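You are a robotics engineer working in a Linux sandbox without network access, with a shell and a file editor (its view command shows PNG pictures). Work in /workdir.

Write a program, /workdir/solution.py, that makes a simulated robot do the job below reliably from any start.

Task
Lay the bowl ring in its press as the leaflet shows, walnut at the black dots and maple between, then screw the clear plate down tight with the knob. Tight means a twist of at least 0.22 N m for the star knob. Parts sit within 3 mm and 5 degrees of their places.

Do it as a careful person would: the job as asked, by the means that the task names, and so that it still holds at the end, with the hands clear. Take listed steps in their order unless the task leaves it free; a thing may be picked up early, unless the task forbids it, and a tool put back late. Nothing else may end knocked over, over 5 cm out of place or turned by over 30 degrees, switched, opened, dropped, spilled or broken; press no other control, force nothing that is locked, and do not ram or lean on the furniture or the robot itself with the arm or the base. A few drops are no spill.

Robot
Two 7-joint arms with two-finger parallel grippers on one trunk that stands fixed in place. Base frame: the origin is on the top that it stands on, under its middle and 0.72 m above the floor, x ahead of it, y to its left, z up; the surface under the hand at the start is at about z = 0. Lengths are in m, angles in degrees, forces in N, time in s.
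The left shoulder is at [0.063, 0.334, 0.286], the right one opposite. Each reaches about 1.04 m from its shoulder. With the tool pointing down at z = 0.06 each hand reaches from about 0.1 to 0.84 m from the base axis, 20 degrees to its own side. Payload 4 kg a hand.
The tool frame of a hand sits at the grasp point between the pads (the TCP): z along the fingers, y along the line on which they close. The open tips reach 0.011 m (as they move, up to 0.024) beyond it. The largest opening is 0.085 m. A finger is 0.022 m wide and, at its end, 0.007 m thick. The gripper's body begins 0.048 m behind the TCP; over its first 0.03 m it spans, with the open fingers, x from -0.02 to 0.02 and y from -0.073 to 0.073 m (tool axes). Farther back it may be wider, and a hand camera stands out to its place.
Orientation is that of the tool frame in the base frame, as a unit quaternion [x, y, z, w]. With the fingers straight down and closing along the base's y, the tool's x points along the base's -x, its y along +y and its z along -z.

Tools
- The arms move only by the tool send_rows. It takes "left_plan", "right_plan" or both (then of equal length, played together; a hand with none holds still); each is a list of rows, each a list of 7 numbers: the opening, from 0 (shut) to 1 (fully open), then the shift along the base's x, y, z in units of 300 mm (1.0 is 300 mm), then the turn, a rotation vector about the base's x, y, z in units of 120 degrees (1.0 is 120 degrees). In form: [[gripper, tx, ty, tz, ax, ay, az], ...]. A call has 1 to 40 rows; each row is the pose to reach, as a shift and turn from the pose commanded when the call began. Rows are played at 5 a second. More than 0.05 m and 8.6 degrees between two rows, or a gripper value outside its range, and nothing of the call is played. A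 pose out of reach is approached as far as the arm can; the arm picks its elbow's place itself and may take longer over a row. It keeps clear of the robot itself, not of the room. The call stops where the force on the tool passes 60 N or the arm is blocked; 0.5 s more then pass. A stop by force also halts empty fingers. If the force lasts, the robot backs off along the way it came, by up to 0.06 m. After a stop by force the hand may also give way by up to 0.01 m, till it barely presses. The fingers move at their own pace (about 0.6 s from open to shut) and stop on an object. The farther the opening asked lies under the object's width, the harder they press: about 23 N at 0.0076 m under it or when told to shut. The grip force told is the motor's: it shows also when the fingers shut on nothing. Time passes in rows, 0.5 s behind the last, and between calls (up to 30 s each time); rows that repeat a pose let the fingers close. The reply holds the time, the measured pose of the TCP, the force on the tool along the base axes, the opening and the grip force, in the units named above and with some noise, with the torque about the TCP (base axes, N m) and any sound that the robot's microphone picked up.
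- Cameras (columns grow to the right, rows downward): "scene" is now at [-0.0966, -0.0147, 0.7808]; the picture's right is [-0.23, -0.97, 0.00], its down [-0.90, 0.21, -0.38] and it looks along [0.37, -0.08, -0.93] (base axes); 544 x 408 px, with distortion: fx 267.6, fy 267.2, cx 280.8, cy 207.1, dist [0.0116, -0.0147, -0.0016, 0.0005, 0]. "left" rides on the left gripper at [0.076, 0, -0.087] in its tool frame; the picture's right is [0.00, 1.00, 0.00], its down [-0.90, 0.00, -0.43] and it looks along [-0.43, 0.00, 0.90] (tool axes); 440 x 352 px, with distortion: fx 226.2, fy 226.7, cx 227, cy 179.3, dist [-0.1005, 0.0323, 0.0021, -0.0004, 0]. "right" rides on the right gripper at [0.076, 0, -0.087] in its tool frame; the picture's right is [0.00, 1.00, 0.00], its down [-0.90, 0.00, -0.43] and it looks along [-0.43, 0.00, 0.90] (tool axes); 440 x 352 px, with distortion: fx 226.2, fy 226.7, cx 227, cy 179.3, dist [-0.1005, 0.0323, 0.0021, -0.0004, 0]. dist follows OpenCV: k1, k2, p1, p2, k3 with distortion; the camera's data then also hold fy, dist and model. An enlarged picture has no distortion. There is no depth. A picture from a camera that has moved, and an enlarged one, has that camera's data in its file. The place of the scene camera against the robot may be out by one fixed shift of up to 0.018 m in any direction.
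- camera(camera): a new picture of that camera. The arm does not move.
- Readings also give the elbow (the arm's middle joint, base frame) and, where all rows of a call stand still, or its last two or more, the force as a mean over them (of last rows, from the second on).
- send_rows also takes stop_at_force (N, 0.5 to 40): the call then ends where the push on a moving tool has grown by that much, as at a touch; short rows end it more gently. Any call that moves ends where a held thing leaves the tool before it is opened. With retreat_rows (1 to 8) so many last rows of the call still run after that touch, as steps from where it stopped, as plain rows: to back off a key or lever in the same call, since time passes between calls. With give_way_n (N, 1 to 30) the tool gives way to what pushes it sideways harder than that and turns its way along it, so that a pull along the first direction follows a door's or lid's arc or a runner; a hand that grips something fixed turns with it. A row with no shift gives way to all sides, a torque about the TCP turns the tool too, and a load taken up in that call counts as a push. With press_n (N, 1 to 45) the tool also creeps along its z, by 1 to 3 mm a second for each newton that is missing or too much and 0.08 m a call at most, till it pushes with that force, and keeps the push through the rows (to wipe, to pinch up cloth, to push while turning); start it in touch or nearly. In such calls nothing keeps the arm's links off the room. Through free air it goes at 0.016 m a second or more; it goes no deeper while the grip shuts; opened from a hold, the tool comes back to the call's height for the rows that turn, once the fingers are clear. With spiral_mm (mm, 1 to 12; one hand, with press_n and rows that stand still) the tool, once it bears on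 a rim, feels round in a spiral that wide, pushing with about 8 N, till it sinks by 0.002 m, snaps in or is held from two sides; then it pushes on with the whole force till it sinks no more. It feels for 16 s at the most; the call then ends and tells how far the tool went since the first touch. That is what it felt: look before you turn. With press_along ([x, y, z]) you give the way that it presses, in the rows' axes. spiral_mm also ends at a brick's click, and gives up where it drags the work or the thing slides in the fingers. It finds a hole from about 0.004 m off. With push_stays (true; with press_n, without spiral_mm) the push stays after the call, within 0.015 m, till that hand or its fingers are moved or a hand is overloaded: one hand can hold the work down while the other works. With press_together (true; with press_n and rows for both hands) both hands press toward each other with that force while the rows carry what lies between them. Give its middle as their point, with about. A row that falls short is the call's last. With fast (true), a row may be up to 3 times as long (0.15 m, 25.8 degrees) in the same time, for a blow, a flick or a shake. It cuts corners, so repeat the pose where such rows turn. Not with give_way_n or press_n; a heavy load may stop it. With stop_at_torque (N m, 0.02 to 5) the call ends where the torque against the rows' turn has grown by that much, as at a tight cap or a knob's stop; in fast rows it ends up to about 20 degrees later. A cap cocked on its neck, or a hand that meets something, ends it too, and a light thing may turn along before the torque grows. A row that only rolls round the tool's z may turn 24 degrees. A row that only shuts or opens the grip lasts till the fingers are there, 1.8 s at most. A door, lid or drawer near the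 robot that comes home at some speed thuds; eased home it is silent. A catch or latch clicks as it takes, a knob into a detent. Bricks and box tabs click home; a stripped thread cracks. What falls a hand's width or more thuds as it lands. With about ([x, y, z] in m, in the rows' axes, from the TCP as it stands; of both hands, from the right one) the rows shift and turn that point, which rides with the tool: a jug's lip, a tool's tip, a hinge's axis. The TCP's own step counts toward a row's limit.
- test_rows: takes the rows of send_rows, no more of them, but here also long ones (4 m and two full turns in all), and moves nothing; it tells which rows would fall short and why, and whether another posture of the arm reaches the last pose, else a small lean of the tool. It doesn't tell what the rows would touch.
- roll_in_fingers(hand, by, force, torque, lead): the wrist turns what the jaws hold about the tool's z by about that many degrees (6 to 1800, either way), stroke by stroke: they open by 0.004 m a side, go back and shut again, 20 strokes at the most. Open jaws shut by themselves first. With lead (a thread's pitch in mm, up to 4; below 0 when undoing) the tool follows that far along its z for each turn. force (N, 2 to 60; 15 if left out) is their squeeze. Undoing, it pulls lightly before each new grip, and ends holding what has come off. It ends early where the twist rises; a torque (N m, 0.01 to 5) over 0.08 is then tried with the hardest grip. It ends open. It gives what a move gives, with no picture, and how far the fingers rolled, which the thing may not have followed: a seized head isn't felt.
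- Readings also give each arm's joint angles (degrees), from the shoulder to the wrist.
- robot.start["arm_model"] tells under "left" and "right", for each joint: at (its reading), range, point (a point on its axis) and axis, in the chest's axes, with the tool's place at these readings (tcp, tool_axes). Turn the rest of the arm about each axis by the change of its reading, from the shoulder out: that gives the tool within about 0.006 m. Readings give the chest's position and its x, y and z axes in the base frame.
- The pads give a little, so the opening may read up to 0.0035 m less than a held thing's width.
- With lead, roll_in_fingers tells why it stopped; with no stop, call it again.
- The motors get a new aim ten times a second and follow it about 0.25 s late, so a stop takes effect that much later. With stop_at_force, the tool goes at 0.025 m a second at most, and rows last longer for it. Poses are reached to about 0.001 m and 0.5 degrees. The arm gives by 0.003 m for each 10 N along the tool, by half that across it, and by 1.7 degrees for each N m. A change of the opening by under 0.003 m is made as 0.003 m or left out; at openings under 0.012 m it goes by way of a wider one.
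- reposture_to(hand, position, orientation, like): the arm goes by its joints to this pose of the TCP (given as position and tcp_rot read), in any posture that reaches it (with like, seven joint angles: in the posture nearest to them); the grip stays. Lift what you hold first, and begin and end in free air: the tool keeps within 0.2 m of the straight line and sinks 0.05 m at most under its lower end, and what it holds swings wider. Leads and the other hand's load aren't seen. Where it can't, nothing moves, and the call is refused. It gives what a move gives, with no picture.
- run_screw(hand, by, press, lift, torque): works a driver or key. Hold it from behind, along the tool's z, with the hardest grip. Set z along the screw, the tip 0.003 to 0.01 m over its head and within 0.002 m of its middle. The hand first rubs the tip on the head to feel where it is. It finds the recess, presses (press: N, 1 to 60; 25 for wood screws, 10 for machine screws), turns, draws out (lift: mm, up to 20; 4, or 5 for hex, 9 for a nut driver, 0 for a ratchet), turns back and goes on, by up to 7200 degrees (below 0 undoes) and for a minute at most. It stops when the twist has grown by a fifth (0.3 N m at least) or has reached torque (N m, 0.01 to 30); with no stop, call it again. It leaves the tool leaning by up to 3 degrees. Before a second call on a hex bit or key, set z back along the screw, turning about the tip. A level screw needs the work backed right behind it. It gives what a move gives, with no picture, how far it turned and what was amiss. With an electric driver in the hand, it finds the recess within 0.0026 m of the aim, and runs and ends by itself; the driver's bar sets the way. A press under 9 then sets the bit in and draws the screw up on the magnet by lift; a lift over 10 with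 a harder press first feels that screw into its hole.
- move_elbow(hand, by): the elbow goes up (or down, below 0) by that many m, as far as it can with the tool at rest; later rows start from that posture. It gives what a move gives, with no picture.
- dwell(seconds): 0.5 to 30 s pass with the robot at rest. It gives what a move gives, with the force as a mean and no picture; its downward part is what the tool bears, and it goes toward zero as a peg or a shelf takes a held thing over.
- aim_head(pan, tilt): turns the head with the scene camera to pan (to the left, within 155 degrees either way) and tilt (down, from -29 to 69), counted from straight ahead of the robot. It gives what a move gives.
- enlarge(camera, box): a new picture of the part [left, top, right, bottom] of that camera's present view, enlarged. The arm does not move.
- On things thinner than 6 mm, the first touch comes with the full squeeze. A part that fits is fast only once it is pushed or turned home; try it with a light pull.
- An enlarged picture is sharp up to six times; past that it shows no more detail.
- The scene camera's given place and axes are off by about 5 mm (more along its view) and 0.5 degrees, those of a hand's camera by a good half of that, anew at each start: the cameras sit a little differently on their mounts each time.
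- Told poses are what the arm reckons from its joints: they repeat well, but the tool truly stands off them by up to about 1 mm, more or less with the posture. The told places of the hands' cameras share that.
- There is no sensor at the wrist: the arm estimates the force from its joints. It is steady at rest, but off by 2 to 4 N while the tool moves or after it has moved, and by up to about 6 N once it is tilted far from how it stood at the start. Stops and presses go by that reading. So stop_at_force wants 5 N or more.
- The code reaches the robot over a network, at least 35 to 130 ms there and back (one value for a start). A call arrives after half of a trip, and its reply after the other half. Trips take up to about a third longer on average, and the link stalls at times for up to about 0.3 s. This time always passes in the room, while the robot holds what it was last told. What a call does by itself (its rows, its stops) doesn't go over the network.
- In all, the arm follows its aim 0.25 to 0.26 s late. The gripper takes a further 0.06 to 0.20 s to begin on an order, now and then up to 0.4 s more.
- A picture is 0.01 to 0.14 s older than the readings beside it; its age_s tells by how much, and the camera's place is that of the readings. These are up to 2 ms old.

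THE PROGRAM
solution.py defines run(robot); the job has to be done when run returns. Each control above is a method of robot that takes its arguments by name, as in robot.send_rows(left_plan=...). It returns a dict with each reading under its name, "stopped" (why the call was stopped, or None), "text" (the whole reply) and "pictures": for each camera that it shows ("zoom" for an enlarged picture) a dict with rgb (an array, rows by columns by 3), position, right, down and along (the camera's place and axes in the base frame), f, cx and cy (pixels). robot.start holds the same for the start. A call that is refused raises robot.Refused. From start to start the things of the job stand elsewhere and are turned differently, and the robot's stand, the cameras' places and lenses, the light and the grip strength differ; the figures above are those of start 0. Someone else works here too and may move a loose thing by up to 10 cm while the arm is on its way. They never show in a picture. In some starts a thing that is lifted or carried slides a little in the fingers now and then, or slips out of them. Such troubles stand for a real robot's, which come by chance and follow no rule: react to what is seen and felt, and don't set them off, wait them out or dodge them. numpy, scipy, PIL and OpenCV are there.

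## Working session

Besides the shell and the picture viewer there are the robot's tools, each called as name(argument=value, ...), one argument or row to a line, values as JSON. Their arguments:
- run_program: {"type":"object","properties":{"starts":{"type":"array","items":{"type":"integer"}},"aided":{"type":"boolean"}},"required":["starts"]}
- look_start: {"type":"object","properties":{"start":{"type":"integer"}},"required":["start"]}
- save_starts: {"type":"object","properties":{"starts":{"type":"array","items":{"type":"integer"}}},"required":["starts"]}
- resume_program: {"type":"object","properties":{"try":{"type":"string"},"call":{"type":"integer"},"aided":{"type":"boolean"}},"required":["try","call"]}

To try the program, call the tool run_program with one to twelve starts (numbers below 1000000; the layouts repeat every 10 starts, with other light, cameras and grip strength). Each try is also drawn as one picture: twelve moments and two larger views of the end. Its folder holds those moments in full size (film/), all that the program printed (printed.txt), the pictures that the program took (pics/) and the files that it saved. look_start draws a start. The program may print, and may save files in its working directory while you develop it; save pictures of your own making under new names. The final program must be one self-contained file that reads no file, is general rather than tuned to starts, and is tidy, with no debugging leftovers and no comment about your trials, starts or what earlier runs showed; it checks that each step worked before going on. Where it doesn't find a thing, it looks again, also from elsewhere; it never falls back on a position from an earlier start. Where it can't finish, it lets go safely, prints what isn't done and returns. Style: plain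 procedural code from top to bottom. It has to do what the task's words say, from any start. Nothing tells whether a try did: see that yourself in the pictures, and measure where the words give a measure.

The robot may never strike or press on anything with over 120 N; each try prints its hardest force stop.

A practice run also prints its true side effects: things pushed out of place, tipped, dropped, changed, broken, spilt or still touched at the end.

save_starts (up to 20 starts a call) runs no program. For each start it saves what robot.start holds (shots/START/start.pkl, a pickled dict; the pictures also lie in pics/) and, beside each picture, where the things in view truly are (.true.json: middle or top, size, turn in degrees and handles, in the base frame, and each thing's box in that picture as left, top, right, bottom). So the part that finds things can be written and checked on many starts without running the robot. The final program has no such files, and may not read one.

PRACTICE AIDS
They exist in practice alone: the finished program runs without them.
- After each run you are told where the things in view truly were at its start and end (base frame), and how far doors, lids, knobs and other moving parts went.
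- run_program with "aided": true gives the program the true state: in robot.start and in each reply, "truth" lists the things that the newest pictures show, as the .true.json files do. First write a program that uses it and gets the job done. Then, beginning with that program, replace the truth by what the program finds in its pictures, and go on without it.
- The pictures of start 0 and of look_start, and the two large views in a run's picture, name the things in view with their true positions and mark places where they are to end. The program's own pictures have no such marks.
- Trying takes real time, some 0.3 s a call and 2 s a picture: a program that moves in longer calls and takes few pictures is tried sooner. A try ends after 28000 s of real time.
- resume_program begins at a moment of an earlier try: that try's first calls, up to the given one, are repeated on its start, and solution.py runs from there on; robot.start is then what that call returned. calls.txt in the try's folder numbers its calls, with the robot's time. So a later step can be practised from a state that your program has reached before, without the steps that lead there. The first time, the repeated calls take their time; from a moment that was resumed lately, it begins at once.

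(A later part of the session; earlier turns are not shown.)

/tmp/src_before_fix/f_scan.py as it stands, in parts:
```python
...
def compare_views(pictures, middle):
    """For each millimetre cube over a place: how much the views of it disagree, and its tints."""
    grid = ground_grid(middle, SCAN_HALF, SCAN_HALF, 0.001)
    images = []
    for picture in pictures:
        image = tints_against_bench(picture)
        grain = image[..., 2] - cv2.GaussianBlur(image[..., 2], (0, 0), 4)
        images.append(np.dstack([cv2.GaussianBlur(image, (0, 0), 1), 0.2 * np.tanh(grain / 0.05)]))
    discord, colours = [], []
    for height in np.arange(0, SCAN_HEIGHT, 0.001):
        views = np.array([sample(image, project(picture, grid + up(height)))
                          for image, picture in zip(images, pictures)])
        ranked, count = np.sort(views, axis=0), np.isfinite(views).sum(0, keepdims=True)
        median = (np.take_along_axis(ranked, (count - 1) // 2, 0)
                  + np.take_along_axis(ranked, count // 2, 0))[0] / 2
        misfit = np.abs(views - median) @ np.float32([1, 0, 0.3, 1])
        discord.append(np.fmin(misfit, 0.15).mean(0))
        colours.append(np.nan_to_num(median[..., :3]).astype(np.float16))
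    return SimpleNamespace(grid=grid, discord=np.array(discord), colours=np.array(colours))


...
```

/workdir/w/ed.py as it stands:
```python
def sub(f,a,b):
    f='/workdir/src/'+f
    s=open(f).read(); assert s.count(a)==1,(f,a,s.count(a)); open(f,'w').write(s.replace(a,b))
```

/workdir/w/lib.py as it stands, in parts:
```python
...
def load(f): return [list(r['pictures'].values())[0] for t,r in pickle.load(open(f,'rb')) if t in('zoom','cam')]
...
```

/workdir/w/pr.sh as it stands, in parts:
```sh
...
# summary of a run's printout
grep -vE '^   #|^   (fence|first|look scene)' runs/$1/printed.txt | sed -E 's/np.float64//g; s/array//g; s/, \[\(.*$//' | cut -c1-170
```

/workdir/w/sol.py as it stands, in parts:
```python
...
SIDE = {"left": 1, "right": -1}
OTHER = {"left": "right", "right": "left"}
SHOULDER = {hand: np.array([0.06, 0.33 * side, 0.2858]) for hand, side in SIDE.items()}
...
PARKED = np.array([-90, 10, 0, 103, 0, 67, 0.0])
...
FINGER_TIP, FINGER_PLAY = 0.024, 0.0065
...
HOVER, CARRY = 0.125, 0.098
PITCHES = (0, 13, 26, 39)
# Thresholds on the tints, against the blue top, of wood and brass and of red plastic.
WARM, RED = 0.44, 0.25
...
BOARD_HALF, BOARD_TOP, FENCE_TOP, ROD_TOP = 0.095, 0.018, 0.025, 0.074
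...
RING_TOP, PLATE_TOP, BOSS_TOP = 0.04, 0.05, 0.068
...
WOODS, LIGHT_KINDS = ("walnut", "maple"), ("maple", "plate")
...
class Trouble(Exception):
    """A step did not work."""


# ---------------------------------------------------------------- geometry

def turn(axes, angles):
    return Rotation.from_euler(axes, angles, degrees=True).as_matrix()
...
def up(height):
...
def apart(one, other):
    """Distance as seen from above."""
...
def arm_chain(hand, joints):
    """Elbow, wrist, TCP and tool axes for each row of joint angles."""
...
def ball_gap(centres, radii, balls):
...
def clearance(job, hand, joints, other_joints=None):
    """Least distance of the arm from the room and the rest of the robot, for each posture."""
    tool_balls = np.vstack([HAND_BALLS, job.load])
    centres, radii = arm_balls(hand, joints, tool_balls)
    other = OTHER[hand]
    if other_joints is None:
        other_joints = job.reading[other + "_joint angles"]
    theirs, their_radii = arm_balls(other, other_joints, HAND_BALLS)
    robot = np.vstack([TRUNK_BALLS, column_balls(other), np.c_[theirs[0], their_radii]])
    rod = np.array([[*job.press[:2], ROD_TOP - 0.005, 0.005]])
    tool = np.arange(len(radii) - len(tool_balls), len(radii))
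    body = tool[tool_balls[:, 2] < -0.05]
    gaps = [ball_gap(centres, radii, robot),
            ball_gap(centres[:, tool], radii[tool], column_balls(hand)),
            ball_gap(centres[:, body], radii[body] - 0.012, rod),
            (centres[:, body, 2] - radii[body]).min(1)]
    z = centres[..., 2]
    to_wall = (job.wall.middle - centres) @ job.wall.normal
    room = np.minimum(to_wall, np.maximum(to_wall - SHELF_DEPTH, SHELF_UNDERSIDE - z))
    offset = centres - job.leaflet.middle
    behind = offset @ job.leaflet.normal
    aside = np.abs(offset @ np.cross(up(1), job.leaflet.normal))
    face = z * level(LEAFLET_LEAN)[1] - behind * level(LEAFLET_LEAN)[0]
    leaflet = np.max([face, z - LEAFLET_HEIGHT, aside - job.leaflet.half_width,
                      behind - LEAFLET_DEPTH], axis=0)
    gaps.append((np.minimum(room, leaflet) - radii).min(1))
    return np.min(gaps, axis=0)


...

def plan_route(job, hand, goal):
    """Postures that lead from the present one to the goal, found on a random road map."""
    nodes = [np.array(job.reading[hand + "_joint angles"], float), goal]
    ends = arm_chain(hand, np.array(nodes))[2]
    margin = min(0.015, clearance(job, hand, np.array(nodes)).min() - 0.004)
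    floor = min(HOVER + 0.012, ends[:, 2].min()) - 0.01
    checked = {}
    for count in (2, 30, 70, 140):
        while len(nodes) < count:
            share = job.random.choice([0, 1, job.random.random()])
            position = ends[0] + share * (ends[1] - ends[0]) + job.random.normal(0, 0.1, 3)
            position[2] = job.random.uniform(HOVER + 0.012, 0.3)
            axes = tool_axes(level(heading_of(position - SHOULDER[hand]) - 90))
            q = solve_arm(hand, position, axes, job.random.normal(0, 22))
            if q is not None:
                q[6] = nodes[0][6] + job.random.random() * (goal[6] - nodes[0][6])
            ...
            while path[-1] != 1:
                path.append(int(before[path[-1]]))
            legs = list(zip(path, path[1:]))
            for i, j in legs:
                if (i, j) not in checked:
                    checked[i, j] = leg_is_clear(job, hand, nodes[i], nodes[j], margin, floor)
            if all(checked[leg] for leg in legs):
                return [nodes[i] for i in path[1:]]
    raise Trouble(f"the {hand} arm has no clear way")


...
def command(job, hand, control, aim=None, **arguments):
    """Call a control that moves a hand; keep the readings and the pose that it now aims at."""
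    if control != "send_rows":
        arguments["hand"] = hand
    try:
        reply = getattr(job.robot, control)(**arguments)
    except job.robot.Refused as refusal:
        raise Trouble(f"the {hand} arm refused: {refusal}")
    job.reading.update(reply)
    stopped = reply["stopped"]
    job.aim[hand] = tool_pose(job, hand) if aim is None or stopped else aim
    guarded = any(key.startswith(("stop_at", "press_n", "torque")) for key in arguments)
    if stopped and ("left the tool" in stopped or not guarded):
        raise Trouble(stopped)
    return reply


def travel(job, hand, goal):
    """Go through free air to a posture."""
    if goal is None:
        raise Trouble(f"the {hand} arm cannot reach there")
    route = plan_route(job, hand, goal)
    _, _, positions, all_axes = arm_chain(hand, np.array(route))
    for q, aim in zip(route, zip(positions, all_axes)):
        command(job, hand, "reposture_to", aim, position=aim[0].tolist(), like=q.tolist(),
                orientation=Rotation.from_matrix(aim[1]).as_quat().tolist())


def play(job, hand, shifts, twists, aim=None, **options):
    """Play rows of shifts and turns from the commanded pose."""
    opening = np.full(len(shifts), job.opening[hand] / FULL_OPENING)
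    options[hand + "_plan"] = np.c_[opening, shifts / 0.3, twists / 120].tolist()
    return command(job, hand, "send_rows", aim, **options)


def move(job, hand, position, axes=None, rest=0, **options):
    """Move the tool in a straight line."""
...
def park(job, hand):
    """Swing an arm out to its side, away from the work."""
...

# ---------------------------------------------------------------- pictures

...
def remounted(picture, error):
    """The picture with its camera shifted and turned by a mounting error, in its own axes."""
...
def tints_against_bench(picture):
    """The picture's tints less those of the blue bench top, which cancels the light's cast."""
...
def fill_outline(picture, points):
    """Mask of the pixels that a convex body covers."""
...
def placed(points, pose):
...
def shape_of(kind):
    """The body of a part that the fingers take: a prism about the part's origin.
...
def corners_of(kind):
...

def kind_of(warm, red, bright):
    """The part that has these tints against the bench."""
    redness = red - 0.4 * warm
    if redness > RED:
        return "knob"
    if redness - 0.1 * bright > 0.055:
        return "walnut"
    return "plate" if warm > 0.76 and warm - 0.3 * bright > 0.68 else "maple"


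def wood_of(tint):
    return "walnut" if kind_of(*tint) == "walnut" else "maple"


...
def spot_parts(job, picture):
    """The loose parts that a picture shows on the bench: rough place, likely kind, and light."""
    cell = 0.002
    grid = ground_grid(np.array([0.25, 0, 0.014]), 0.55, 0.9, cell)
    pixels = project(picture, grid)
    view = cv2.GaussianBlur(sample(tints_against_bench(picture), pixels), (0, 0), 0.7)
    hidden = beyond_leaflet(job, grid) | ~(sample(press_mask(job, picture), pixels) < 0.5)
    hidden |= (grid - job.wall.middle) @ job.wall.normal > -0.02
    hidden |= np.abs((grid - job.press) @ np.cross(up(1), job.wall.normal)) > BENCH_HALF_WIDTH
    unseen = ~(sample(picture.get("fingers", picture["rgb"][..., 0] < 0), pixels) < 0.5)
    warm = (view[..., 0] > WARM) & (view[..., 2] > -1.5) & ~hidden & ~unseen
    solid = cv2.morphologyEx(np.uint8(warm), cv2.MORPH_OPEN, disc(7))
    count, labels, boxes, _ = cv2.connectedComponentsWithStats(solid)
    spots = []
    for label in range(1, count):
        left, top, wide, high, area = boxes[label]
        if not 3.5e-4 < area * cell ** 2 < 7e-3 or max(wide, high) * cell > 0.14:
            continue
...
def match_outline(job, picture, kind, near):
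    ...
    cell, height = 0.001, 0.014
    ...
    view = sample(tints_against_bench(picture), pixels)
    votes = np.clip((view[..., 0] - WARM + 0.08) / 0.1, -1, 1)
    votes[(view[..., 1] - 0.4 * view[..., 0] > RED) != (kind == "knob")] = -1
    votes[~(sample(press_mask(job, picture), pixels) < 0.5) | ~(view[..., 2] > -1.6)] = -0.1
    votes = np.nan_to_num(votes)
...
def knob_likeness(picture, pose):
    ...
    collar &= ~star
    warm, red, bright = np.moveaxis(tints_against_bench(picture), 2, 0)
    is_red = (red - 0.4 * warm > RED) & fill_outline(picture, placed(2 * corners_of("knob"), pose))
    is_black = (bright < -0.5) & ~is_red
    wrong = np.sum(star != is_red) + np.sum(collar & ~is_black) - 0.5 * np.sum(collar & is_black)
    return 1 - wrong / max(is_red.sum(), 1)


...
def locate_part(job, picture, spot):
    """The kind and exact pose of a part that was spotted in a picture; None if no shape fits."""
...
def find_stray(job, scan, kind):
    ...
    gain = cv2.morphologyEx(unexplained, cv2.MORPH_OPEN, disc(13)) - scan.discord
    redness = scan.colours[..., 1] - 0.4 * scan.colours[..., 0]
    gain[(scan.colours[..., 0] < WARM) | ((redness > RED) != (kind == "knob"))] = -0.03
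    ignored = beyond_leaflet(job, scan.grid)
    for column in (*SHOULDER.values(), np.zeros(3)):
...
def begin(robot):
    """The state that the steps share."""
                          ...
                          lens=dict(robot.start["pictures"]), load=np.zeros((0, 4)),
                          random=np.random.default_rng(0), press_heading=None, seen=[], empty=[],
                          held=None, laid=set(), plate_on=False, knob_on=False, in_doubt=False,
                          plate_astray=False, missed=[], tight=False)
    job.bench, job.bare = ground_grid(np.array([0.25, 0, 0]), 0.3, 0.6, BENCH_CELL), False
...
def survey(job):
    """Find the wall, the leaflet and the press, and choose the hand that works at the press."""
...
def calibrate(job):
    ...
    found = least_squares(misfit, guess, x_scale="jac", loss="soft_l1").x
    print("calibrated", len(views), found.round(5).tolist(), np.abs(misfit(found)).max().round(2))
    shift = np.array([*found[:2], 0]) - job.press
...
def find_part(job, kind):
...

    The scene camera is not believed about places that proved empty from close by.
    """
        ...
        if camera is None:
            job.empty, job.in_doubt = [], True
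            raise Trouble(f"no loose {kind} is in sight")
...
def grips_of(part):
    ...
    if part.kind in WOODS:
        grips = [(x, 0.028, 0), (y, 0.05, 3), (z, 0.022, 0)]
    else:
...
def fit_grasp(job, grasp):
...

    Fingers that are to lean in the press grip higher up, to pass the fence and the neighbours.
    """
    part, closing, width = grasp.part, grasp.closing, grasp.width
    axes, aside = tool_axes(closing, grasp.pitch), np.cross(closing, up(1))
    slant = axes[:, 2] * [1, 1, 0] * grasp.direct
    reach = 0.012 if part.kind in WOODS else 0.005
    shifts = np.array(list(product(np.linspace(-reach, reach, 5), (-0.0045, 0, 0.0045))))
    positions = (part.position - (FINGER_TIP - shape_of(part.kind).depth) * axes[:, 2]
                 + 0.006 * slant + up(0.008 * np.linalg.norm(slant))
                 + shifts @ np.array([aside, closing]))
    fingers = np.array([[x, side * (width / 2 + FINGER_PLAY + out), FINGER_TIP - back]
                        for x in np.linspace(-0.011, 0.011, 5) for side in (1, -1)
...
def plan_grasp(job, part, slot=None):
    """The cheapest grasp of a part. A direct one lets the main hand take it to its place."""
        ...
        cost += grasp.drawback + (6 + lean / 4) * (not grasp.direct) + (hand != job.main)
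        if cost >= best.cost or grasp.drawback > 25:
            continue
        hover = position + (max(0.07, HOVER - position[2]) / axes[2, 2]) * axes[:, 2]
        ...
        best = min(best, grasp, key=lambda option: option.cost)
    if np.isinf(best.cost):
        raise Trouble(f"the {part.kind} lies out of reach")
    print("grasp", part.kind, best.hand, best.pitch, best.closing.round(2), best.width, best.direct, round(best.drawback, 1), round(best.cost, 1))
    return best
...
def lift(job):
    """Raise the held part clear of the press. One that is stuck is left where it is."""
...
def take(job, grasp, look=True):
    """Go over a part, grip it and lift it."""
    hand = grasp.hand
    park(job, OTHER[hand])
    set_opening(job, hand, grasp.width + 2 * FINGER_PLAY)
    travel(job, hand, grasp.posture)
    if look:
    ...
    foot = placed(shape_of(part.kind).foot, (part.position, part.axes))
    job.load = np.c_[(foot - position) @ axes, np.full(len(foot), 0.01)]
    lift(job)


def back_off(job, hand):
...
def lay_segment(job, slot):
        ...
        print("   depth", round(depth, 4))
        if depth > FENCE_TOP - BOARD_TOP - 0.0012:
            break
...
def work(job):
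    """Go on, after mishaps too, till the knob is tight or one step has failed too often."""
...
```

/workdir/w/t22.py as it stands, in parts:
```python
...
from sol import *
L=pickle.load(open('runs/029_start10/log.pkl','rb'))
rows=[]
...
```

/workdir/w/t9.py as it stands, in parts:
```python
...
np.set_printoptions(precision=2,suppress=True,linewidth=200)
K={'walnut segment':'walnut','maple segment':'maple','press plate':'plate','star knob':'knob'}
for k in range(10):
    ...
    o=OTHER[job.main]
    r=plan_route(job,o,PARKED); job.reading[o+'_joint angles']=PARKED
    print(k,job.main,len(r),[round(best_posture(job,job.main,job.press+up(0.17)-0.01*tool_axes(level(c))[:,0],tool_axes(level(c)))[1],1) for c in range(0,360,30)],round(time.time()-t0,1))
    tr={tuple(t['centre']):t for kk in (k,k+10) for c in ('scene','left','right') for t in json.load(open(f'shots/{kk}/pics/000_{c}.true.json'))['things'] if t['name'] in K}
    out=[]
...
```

View /workdir/w/a.png

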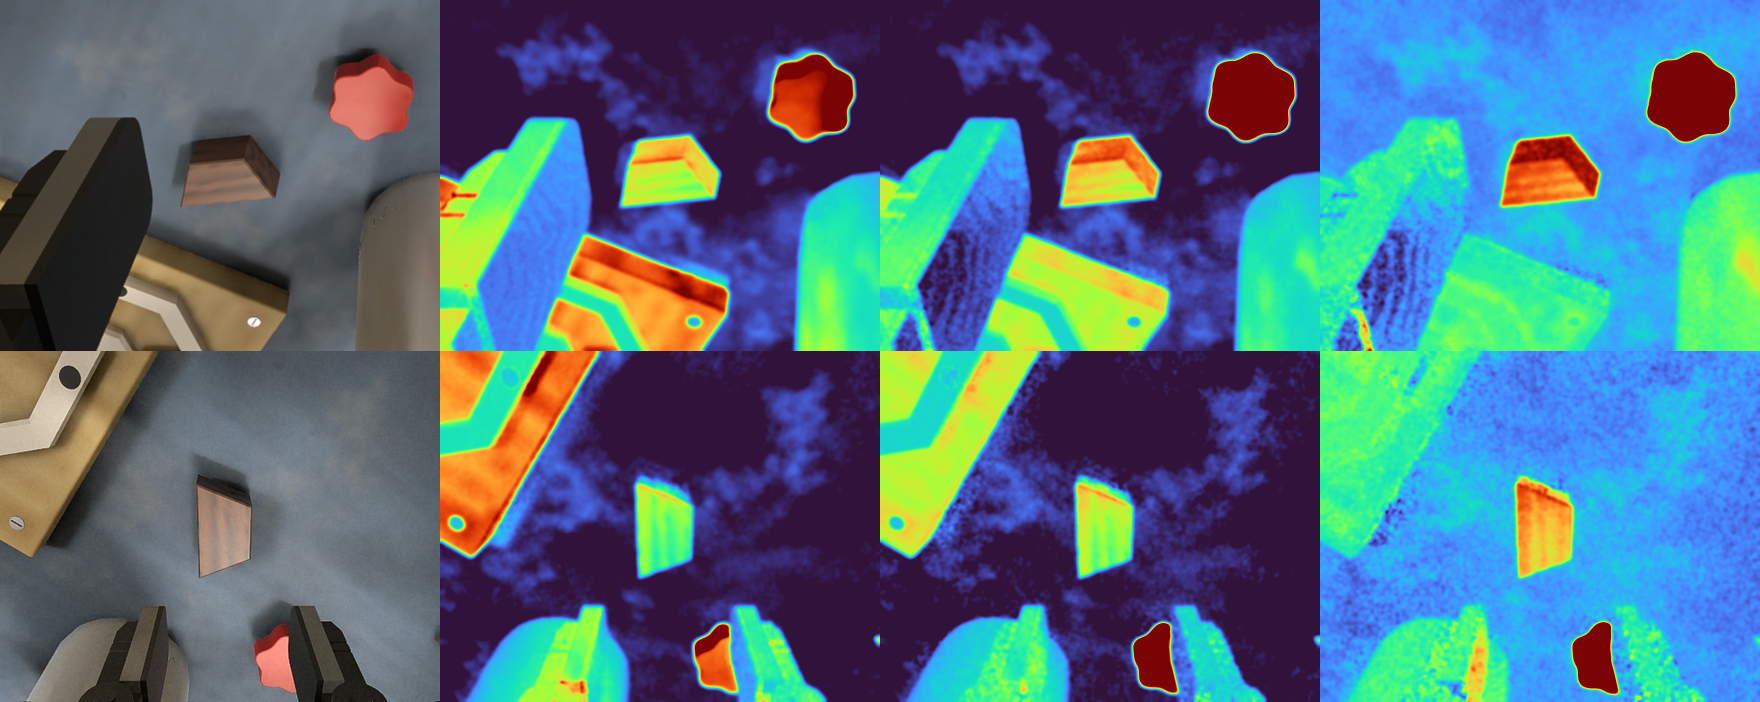

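```bash
cd /workdir && cat > w/t23.py <<'E'
# tints of located wood parts in all logged looks
import sys,pickle,glob,re,json,os; sys.path.insert(0,'w')
from sol import *
K={'walnut segment':'walnut','maple segment':'maple'}
out=[]
for d in sorted(glob.glob('runs/0[12]*_start*')):
    if not os.path.exists(d+'/log.pkl'): continue
    lines=open(d+'/printed.txt').read().split('\n')
    cal=[l for l in lines if l.startswith('calibrated')]
    if not cal: continue
    found=np.array(eval(cal[0][cal[0].index('['):cal[0].index(']')+1]))
    L=pickle.load(open(d+'/log.pkl','rb'))
    try: job=begin(SimpleNamespace(start=L[0][2])); survey(job)
    except Exception as e: continue
    shift=np.array([*found[:2],0])-job.press; job.press=job.press+shift; job.press_heading=found[2]
    job.mount_error[job.main]=found[3:]; job.mount_error['scene'][:3]=[shift@job.lens['scene'][k] for k in ('right','down','along')]
    lay=int(d.split('start')[1])%10
    tr={tuple(t['centre'][:2]):K[t['name']] for kk in (lay,lay+10) for c in ('scene','left','right') for t in json.load(open(f'shots/{kk}/pics/000_{c}.true.json'))['things'] if t['name'] in K}
    idx=None; seen=set()
    for l in lines:
        m=re.match(r'\s+#(\d+) enlarge',l)
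        if m: idx=int(m[1])
        m=re.match(r"\s+look (\w+) (\w+) \[.*?\] \('(\w+)', array\((\[.*?\])\), np.float64\((.*?)\), array\((\[.*?\])\), np.float64\((.*?)\)",l)
        if m and m[3] in WOODS and float(m[7])>0.55 and eval(m[6])[2]>0.99:
            pos=np.array(eval(m[4])); key=(m[1],*(pos[:2]*100).round())
            if key in seen: continue
            seen.add(key)
            p=remounted(L[idx][2]['pictures']['zoom'],job.mount_error[m[1]])
            pose=(pos,turn('Z',float(m[5])+90)); im=tints_against_bench(p)
            core=fill_outline(p,placed(0.8*corners_of('maple'),pose))
            ring=fill_outline(p,placed(2*corners_of('maple'),pose))&~fill_outline(p,placed(1.3*corners_of('maple'),pose))
            b=im[ring]; b=b[b[:,0]<0.2]
            near=[v for c,v in tr.items() if np.linalg.norm(pos[:2]-c)<0.012]
            out.append((d[5:],idx,m[1],near[0] if near else m[3],m[3],bool(near),*np.median(im[core],0),np.median(b[:,2]) if len(b) else 0,*np.percentile(im[core][:,0],[10]),float(m[7])))
pickle.dump(out,open('w/t23.pkl','wb')); print(len(out),[o[:5] for o in out if o[3]!=o[4]])
E
python3 w/t23.py; cat > w/t24.py <<'E'
import pickle,numpy as np,cv2
o=pickle.load(open('w/t23.pkl','rb'))
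o.append(('x',0,'left','walnut','walnut',1,0.45,0.255,0.23,-0.1,0.37,0.7))
im=np.full((700,1500,3),255,np.uint8)
for r in o:
    w,rd,b,loc=r[6:10]; c=(0,0,200) if r[3]=='walnut' else (0,160,0); th=1 if r[2]=='scene' else -1
    cv2.circle(im,(int(w*700),int(700-rd*1200)),4,c,th)
    cv2.circle(im,(int(1100+(b-0.5*loc)*330),int(550-(rd-0.4*w)*2500)),4,c,th)
for v in np.arange(0,1.01,0.1): cv2.putText(im,f'{v:.1f}',(int(v*700),695),0,0.4,0); cv2.putText(im,f'{v:.1f}',(0,int(700-v*1200)),0,0.4,0)
for v in np.arange(-1,1.01,0.2): cv2.putText(im,f'{v:.1f}',(int(1100+v*330),695),0,0.4,0)
for v in np.arange(-0.05,0.21,0.05): cv2.putText(im,f'{v:.2f}',(740,int(550-v*2500)),0,0.4,0)
cv2.line(im,(770,int(550-(-0.045)*2500)),(1430,int(550-0.155*2500)),0)
cv2.imwrite('w/a.png',im)
E
python3 w/t24.py
```

```text
Traceback (most recent call last):
  File "/workdir/w/t23.py", line 11, in <module>
    found=np.array(eval(cal[0][cal[0].index('['):cal[0].index(']')+1]))
                                                 ~~~~~~~~~~~~^^^^^
ValueError: substring not found
Traceback (most recent call last):
  File "/workdir/w/t24.py", line 2, in <module>
    o=pickle.load(open('w/t23.pkl','rb'))
                  ~~~~^^^^^^^^^^^^^^^^^^
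FileNotFoundError: [Errno 2] No such file or directory: 'w/t23.pkl'
```

View /workdir/w/a.png

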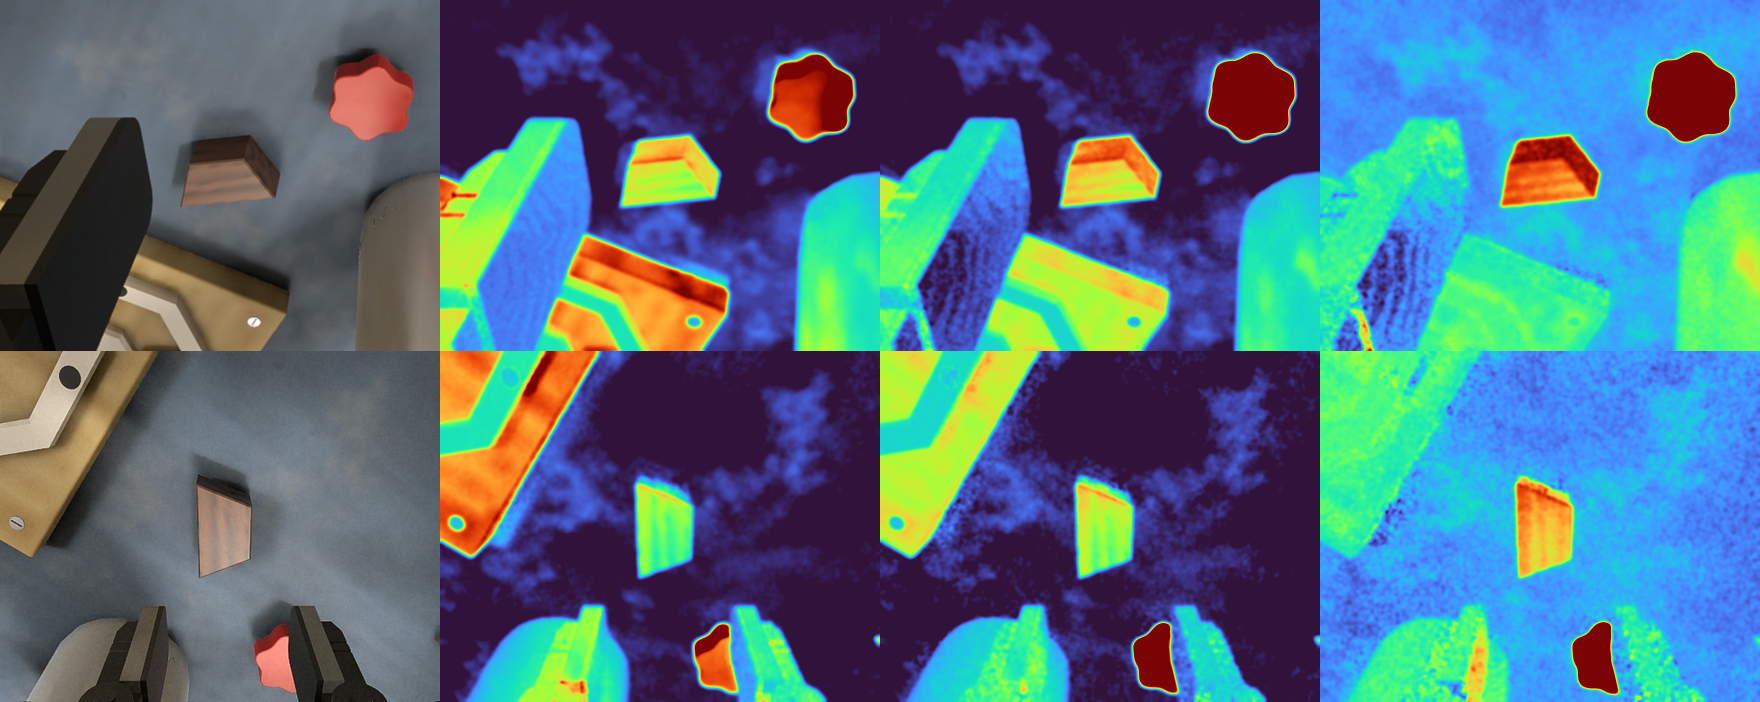

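```bash
cd /workdir && sed -i "s/if l.startswith('calibrated')\]/if l.startswith('calibrated') and '[' in l and ']' in l and ',' in l]/" w/t23.py && python3 w/t23.py && python3 w/t24.py
```

```text
206 [('025_start3', 205, 'right', 'walnut', 'maple')]
```

View /workdir/w/a.png

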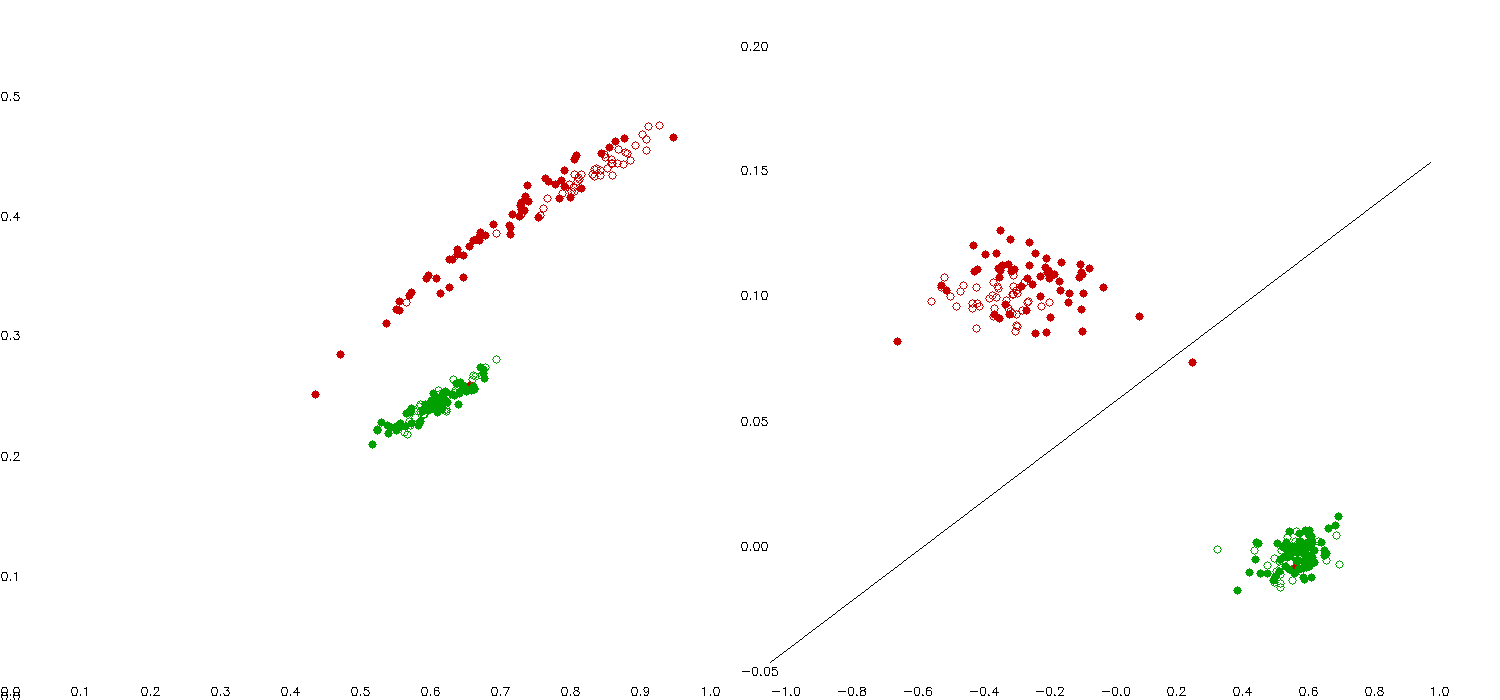

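```bash
cd /workdir && cp w/sol.py w/sol_old.py && python3 - <<'E'
import sys; sys.path.insert(0,'w')
from ed import sub
sub('e_parts.py','''def kind_of(warm, red, bright):
    """The part that has these tints against the bench."""
    redness = red - 0.4 * warm
    if redness > RED:
        return "knob"
    if redness - 0.1 * bright > 0.055:
        return "walnut"
    return "plate" if warm > 0.76 and warm - 0.3 * bright > 0.68 else "maple"


def wood_of(tint):
    return "walnut" if kind_of(*tint) == "walnut" else "maple"
''','''def redness(tint):
    return tint[..., 1] - 0.4 * tint[..., 0]


def glow(tint):
    """How unlike the bench and the robot a tint is; even under a sheen, walnut stays reddish."""
    return tint[..., 0] + np.clip(2.5 * (redness(tint) - 0.03), 0, 0.15)


def wood_of(tint):
    return "walnut" if redness(tint) - 0.04 * tint[2] > 0.045 else "maple"


def kind_of(tint):
    """The part that has these tints against the bench."""
    if redness(tint) > RED:
        return "knob"
    is_brass = tint[0] > 0.76 and tint[0] - 0.3 * tint[2] > 0.68
    return "plate" if is_brass and wood_of(tint) == "maple" else wood_of(tint)
''')
sub('e_parts.py','warm = (view[..., 0] > WARM) &','warm = (glow(view) > WARM) &')
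sub('e_parts.py','kind_of(*tint)','kind_of(tint)')
sub('e_parts.py','np.clip((view[..., 0] - WARM + 0.08)','np.clip((glow(view) - WARM + 0.08)')
sub('e_parts.py','votes[(view[..., 1] - 0.4 * view[..., 0] > RED)','votes[(redness(view) > RED)')
sub('e_parts.py','''    warm, red, bright = np.moveaxis(tints_against_bench(picture), 2, 0)
    is_red = (red - 0.4 * warm > RED) & fill_outline(picture, placed(2 * corners_of("knob"), pose))
    is_black = (bright < -0.5) & ~is_red
''','''    image = tints_against_bench(picture)
    is_red = (redness(image) > RED) & fill_outline(picture, placed(2 * corners_of("knob"), pose))
    is_black = (image[..., 2] < -0.5) & ~is_red
''')
sub('f_scan.py','''    redness = scan.colours[..., 1] - 0.4 * scan.colours[..., 0]
    gain[(scan.colours[..., 0] < WARM) | ((redness > RED) != (kind == "knob"))] = -0.03
''','''    gain[(glow(scan.colours) < WARM) | ((redness(scan.colours) > RED) != (kind == "knob"))] = -0.03
''')
E
w/build.sh src/x0.py; cat > w/t25.py <<'E'
import sys,pickle,json,importlib; sys.path.insert(0,'w')
import numpy as np
K={'walnut segment':'walnut','maple segment':'maple','press plate':'plate','star knob':'knob'}
for name in sys.argv[1:]:
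    S=importlib.import_module(name); ok=miss=wrong=false=0; notes=[]
    for k in range(20):
        s=pickle.load(open(f'shots/{k}/start.pkl','rb')); job=S.begin(S.SimpleNamespace(start=s)); S.survey(job); job.press_heading=0
        alltr={tuple(t['centre']):t for kk in (k%10,k%10+10) for c in ('scene','left','right') for t in json.load(open(f'shots/{kk}/pics/000_{c}.true.json'))['things'] if t['name'] in K}
        for c in ('scene','left','right'):
            spots=S.spot_parts(job,s['pictures'][c]); used=set()
            for t in json.load(open(f'shots/{k}/pics/000_{c}.true.json'))['things']:
                if t['name'] not in K: continue
                d=[S.apart(sp.position,np.array(t['centre'])) for sp in spots]
                if d and min(d)<0.035:
                    sp=spots[int(np.argmin(d))]
                    if sp.kind==K[t['name']]: ok+=1
                    else: wrong+=1; notes.append((k,c,K[t['name']],sp.kind))
                else: miss+=1
            false+=sum(all(S.apart(sp.position,np.array(cc))>0.035 for cc in alltr) for sp in spots)
    print(name,'ok',ok,'miss',miss,'wrong',wrong,'false',false,notes)
    L=pickle.load(open('runs/029_start10/log.pkl','rb')); job=S.begin(S.SimpleNamespace(start=L[0][2])); S.survey(job); job.press=np.array([0.2095,-0.1507,0]); job.press_heading=0
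    p=L[324][2]['pictures']['zoom']
    for sp in S.spot_parts(job,p):
        q=S.locate_part(job,p,sp); print('   ',sp.kind,sp.position.round(3),q and (q.kind,q.position.round(4),round(q.fit,2)))
E
python3 w/t25.py sol_old sol
```

```text
sol_old ok 333 miss 225 wrong 0 false 48 []
    knob [ 0.139 -0.402  0.014] ('knob', array([ 0.1481, -0.3948,  0.0217]), np.float64(0.28))
sol ok 334 miss 224 wrong 0 false 61 []
    maple [ 0.105 -0.326  0.014] ('maple', array([ 0.0898, -0.3255,  0.014 ]), np.float64(0.46))
    knob [ 0.14  -0.402  0.014] ('knob', array([ 0.1477, -0.3945,  0.0217]), np.float64(0.25))
    walnut [ 0.19  -0.323  0.014] ('walnut', array([ 0.1904, -0.3243,  0.011 ]), np.float64(0.7))
```

```bash
cd /workdir && sed -i "s/for c in ('scene','left','right'):$/for c in ('scene',):/" w/t25.py && python3 w/t25.py sol_old sol | grep ok; python3 - <<'E'
import sys; sys.path.insert(0,'w')
from ed import sub
# end-to-end grip at the corners
sub('g_fetch.py','(y, 0.05, 3)','(y, 0.052, 3)')
sub('g_fetch.py','''    Fingers that are to lean in the press grip higher up, to pass the fence and the neighbours.
    """
''','''    Fingers that are to lean in the press grip higher up, to pass the fence and the neighbours.
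    From end to end a segment is taken by its corners, as the slanted faces would slip away.
    """
''')
sub('g_fetch.py','''    reach = 0.012 if part.kind in WOODS else 0.005
    shifts = np.array(list(product(np.linspace(-reach, reach, 5), (-0.0045, 0, 0.0045))))
    positions = (part.position - (FINGER_TIP - shape_of(part.kind).depth) * axes[:, 2]
                 + 0.006 * slant + up(0.008 * np.linalg.norm(slant))
                 + shifts @ np.array([aside, closing]))
''','''    by_corners = part.kind in WOODS and abs(closing @ part.axes[:, 1]) > 0.9
    reach = 0.012 if part.kind in WOODS and not by_corners else 0.005
    shifts = np.array(list(product(np.linspace(-reach, reach, 5), (-0.0045, 0, 0.0045))))
    positions = (part.position - (FINGER_TIP - shape_of(part.kind).depth) * axes[:, 2]
                 + 0.006 * slant + up(0.008 * np.linalg.norm(slant))
                 + 0.013 * by_corners * part.axes[:, 0] + shifts @ np.array([aside, closing]))
''')
sub('a_head.py','PITCHES = (0, 13, 26, 39)','PITCHES = (0, 13, 26, 39, 52)')
sub('g_fetch.py','''        if cost >= best.cost or grasp.drawback > 25:
''','''        cost += 5 * sum(apart(position, old) < 0.02 and np.trace(axes.T @ old_axes) > 2.85
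                        for old, old_axes in job.failed_grasps)
        if cost >= best.cost or grasp.drawback > 25:
''')
sub('g_fetch.py','''    hand = grasp.hand
    park(job, OTHER[hand])
''','''    hand = grasp.hand
    job.failed_grasps.append(grasp.tool)
    park(job, OTHER[hand])
''')
sub('g_fetch.py','''    job.load = np.c_[(foot - position) @ axes, np.full(len(foot), 0.01)]
    lift(job)
''','''    job.load = np.c_[(foot - position) @ axes, np.full(len(foot), 0.01)]
    lift(job)
    job.failed_grasps.clear()
''')
sub('f_survey.py','missed=[], tight=False)','missed=[], failed_grasps=[], tight=False)')
sub('f_survey.py','job.empty, job.in_doubt = [], True','job.seen, job.empty, job.in_doubt = [], [], True')
sub('h_lay.py','FENCE_TOP - BOARD_TOP - 0.0012','FENCE_TOP - BOARD_TOP - 0.002')
sub('b_arm.py','''    rod = np.array([[*job.press[:2], ROD_TOP - 0.005, 0.005]])
''','''    rod = np.array([[*job.press[:2], ROD_TOP - 0.005, 0.005], [*job.press[:2], PLATE_TOP, 0.02]])
''')
sub('b_arm.py','''    gaps = [ball_gap(centres, radii, robot),
''','''    floor = np.where(np.abs(centres - job.press)[..., :2].max(2) < BOARD_HALF + 0.01, RING_TOP, 0)
    gaps = [ball_gap(centres, radii, robot),
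''')
sub('b_arm.py','ball_gap(centres[:, body], radii[body] - 0.012, rod),','ball_gap(centres[:, body], radii[body] - 0.012, rod[:1 + job.plate_on]),')
sub('b_arm.py','(centres[:, body, 2] - radii[body]).min(1)]','(centres[..., 2] - radii - floor)[:, body].min(1)]')
s=open('src/c_move.py').read()
a=s.index('def travel'); b=s.index('def play')
s=s[:a]+'''def travel(job, hand, goal):
    """Go through free air to a posture; where the arm refuses a way, look for another."""
    if goal is None:
        raise Trouble(f"the {hand} arm cannot reach there")
    for attempt in range(5):
        try:
            for q in plan_route(job, hand, goal, roundabout=attempt > 0):
                (position,), (axes,) = arm_chain(hand, q)[2:]
                command(job, hand, "reposture_to", (position, axes), position=position.tolist(),
                        orientation=Rotation.from_matrix(axes).as_quat().tolist(), like=q.tolist())
            return
        except NoWay:
            continue
    raise Trouble(f"the {hand} arm has no clear way")


'''+s[b:]
open('src/c_move.py','w').write(s)
sub('c_move.py','raise Trouble(f"the {hand} arm refused: {refusal}")','raise NoWay(f"the {hand} arm refused: {refusal}")')
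sub('b_arm.py','def plan_route(job, hand, goal):','def plan_route(job, hand, goal, roundabout):')
sub('b_arm.py','    checked = {}\n','    checked = {(0, 1): False} if roundabout else {}\n')
sub('b_arm.py','raise Trouble(f"the {hand} arm has no clear way")','raise NoWay(f"the {hand} arm has no clear way")')
sub('a_head.py','''    """A step did not work."""
''','''    """A step did not work."""


class NoWay(Trouble):
    """An arm could not begin a move."""
''')
E
w/build.sh src/x0.py; sed -i 's/plan_route(job,o,PARKED)/plan_route(job,o,PARKED,False)/' w/t9.py; python3 w/t20.py | head -4; python3 w/t9.py | grep "^    "
cat > w/t26.py <<'E'
# share of segment headings that can be grasped, over the bench
import sys,pickle,io,contextlib,time; sys.path.insert(0,'w')
import sol
from sol import *
k=int(sys.argv[1]); s=pickle.load(open(f'shots/{k}/start.pkl','rb')); job=begin(SimpleNamespace(start=s)); survey(job); job.press_heading=0
for h in SIDE: job.reading[h+'_joint angles']=PARKED
sg=np.sign(job.press[1]); ys=sg*np.arange(-0.12,0.5,0.025)
print(job.press); print('      '+''.join(f'{y*100:4.0f}' for y in ys))
for x in np.arange(0.2,-0.11,-0.025):
    row=''
    for y in ys:
        p=np.array([x,y,0.011])
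        if np.abs(p-job.press)[:2].max()<0.115 or min(apart(p,c) for c in (*SHOULDER.values(),np.zeros(3)))<0.06: row+='   #'; continue
        n=0
        for hd in range(0,180,30):
            part=SimpleNamespace(kind='maple',position=p,axes=turn('Z',hd),clutter=np.zeros((0,3)))
            try:
                with contextlib.redirect_stdout(io.StringIO()): plan_grasp(job,part)
            except Trouble: n+=1
        row+=f'{n:4d}' if n else '   .'
    print(f'{x:5.2f} '+row,flush=True)
E
time python3 w/t26.py 2
```

```text
sol_old ok 176 miss 10 wrong 0 false 18 []
sol ok 176 miss 10 wrong 0 false 27 []
0 [ 0.21 -0.15] [0, 0, 0, 0, 0, 0, 0, 0]
1 [0.31 0.15] [0, 0, 0, 0, 0, 0, 0, 0]
2 [ 0.26 -0.2 ] [0, 0, 0, 0, 0, 0, 0, 0]
3 [0.16 0.2 ] [0, 0, 0, 26, 0, 0, 0, 0]
     ['wL0d3.7', 'wL39-12.1', 'mL0d2.9', 'wL0d1.6', 'mL0d1.1', 'wL0d2.5', 'mL0d1.7', 'pR0-7.6'] 0.2
     ['wR0d2.5', 'mL0-7.7', 'wR0d1.7', 'mR26-9.2', 'wL0-7.4', 'mR0d1.8', 'wR0d1.1', 'mL0-7.7', 'pL13-10.8', 'kL0-7.6'] 0.3
     ['wL0d1.0', 'wL39-13.4', 'mL0d1.2', 'wL0d1.2', 'mR0-7.5', 'wL0d1.5', 'mL0d1.3', 'pR0-7.6', 'kL13-8.5', 'mR0-7.6', 'wL0d1.7'] 0.0
     ['wR0d1.3', 'mR0d1.4', 'wR0d2.5', 'wR26-14.3', 'mR0d2.7', 'wR0d2.6', 'mL39-11.9', 'pL13-10.8', 'kR0d2.6', 'wR0d1.1', 'mR26-12.2'] 0.1
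     ['wR0d2.6', 'mR26-15.3', 'wR0d1.3', 'wR0d2.7', 'mR0d1.5', 'wR0d1.0', 'mR13-8.0', 'pL0-7.2', 'kR0d0.2'] 0.0
     ['wR0d2.5', 'mR0d1.4', 'wR0d1.6', 'mR0d4.4', 'wR0d1.3', 'mL0-7.9', 'wR0-9.0', 'mR0d1.5', 'pL0-7.3', 'kR0d0.1'] 0.0
     ['wR39-13.9', 'mR0d1.1', 'wR13-9.3', 'mR0d2.7', 'wL0-7.4', 'mL0-7.9', 'wR0d2.5', 'mL0-7.7', 'pL0-7.1', 'kR0d0.1'] 0.0
     ['wR0d2.2', 'mR0d2.8', 'wL0-7.8', 'mL0-9.5', 'mR0d1.4', 'wR0d2.6', 'mR0d1.0', 'pL0-7.3', 'kR0d0.3', 'wR13-8.0'] 0.0
     ['wL0d1.6', 'wL13-8.0', 'mL0d2.4', 'wL0d2.5', 'mR0-7.3', 'mL0d3.6', 'pR0-7.5', 'kR0-7.3'] 0.2
     ['wR26-9.0', 'mL13-12.5', 'wR0d1.2', 'mR13-7.9', 'wR0d4.3', 'mR0d1.1', 'wR26-9.8', 'mR0d1.1', 'pL0-7.2', 'kR0d0.2'] 0.1
[ 0.26 -0.2   0.  ]
        12  10   7   5   2  -0  -3  -5  -8 -10 -13 -15 -18 -20 -23 -25 -28 -30 -33 -35 -38 -40 -43 -45 -48
 0.20    .   .   .   .   .   .   .   .   .   #   #   #   #   #   #   #   #   #   .   .   .   .   .   .   .
 0.18    .   .   .   .   .   .   .   .   .   #   #   #   #   #   #   #   #   #   .   .   .   .   .   .   .
 0.15    .   .   .   .   .   .   .   .   .   #   #   #   #   #   #   #   #   #   .   .   .   .   .   .   .
 0.13    .   .   .   .   .   .   .   .   .   .   .   .   .   .   .   .   1   1   4   2   .   .   .   .   .
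 0.10    .   .   .   .   .   .   .   .   .   .   .   .   .   .   .   .   3   #   #   #   3   .   .   .   .
 0.08    .   .   .   .   1   2   1   .   .   .   .   .   .   .   .   .   #   #   #   #   #   .   .   .   .
 0.05    .   .   .   2   #   #   #   3   .   .   .   .   .   .   .   2   #   #   #   #   #   1   .   .   .
 0.03    .   .   3   #   #   #   #   6   2   .   .   .   .   .   .   2   5   #   #   #   5   .   .   .   .
 0.00    .   1   5   #   #   #   #   #   5   .   .   .   .   .   .   .   1   2   #   3   .   .   .   .   .
-0.02    .   1   .   #   #   #   #   6   3   .   .   .   .   .   .   .   .   .   .   .   .   .   .   .   .
-0.05    .   .   1   6   #   #   #   6   1   .   .   .   .   .   .   .   .   .   .   .   .   .   .   .   .
-0.07    .   .   2   3   5   6   6   3   2   .   .   .   .   .   .   .   .   .   .   .   .   .   .   .   .
-0.10    .   .   .   3   5   6   5   2   .   .   .   .   .   .   .   .   .   .   .   .   .   .   .   .   .
real	1m58.038s
user	1m52.429s
sys	0m0.118s
```

```bash
cd /workdir && python3 - <<'E'
import sys; sys.path.insert(0,'w')
from ed import sub
sub('g_fetch.py','''    if np.isinf(best.cost):
''','''    if np.isinf(best.cost):
        job.empty.append(part.position)
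''')
E
sed -i 's/job\.empty/job.doubtful/g; s/seen=\[\], empty=\[\]/seen=[], doubtful=[]/' src/[a-k]_*.py; sed -i 's/The scene camera is not believed about places that proved empty from close by./The scene camera is not believed about places where nothing could be taken before./' src/f_survey.py; w/build.sh src/x0.py; grep -n "doubtful" w/sol.py
```

```text
976:                          random=np.random.default_rng(0), press_heading=None, seen=[], doubtful=[],
1104:            job.seen, job.doubtful, job.in_doubt = [], [], True
1107:            known = [old.position for old in job.seen] + (job.doubtful if camera == "scene" else [])
1221:        job.doubtful.append(part.position)
1239:        job.doubtful.append(old.position)
```

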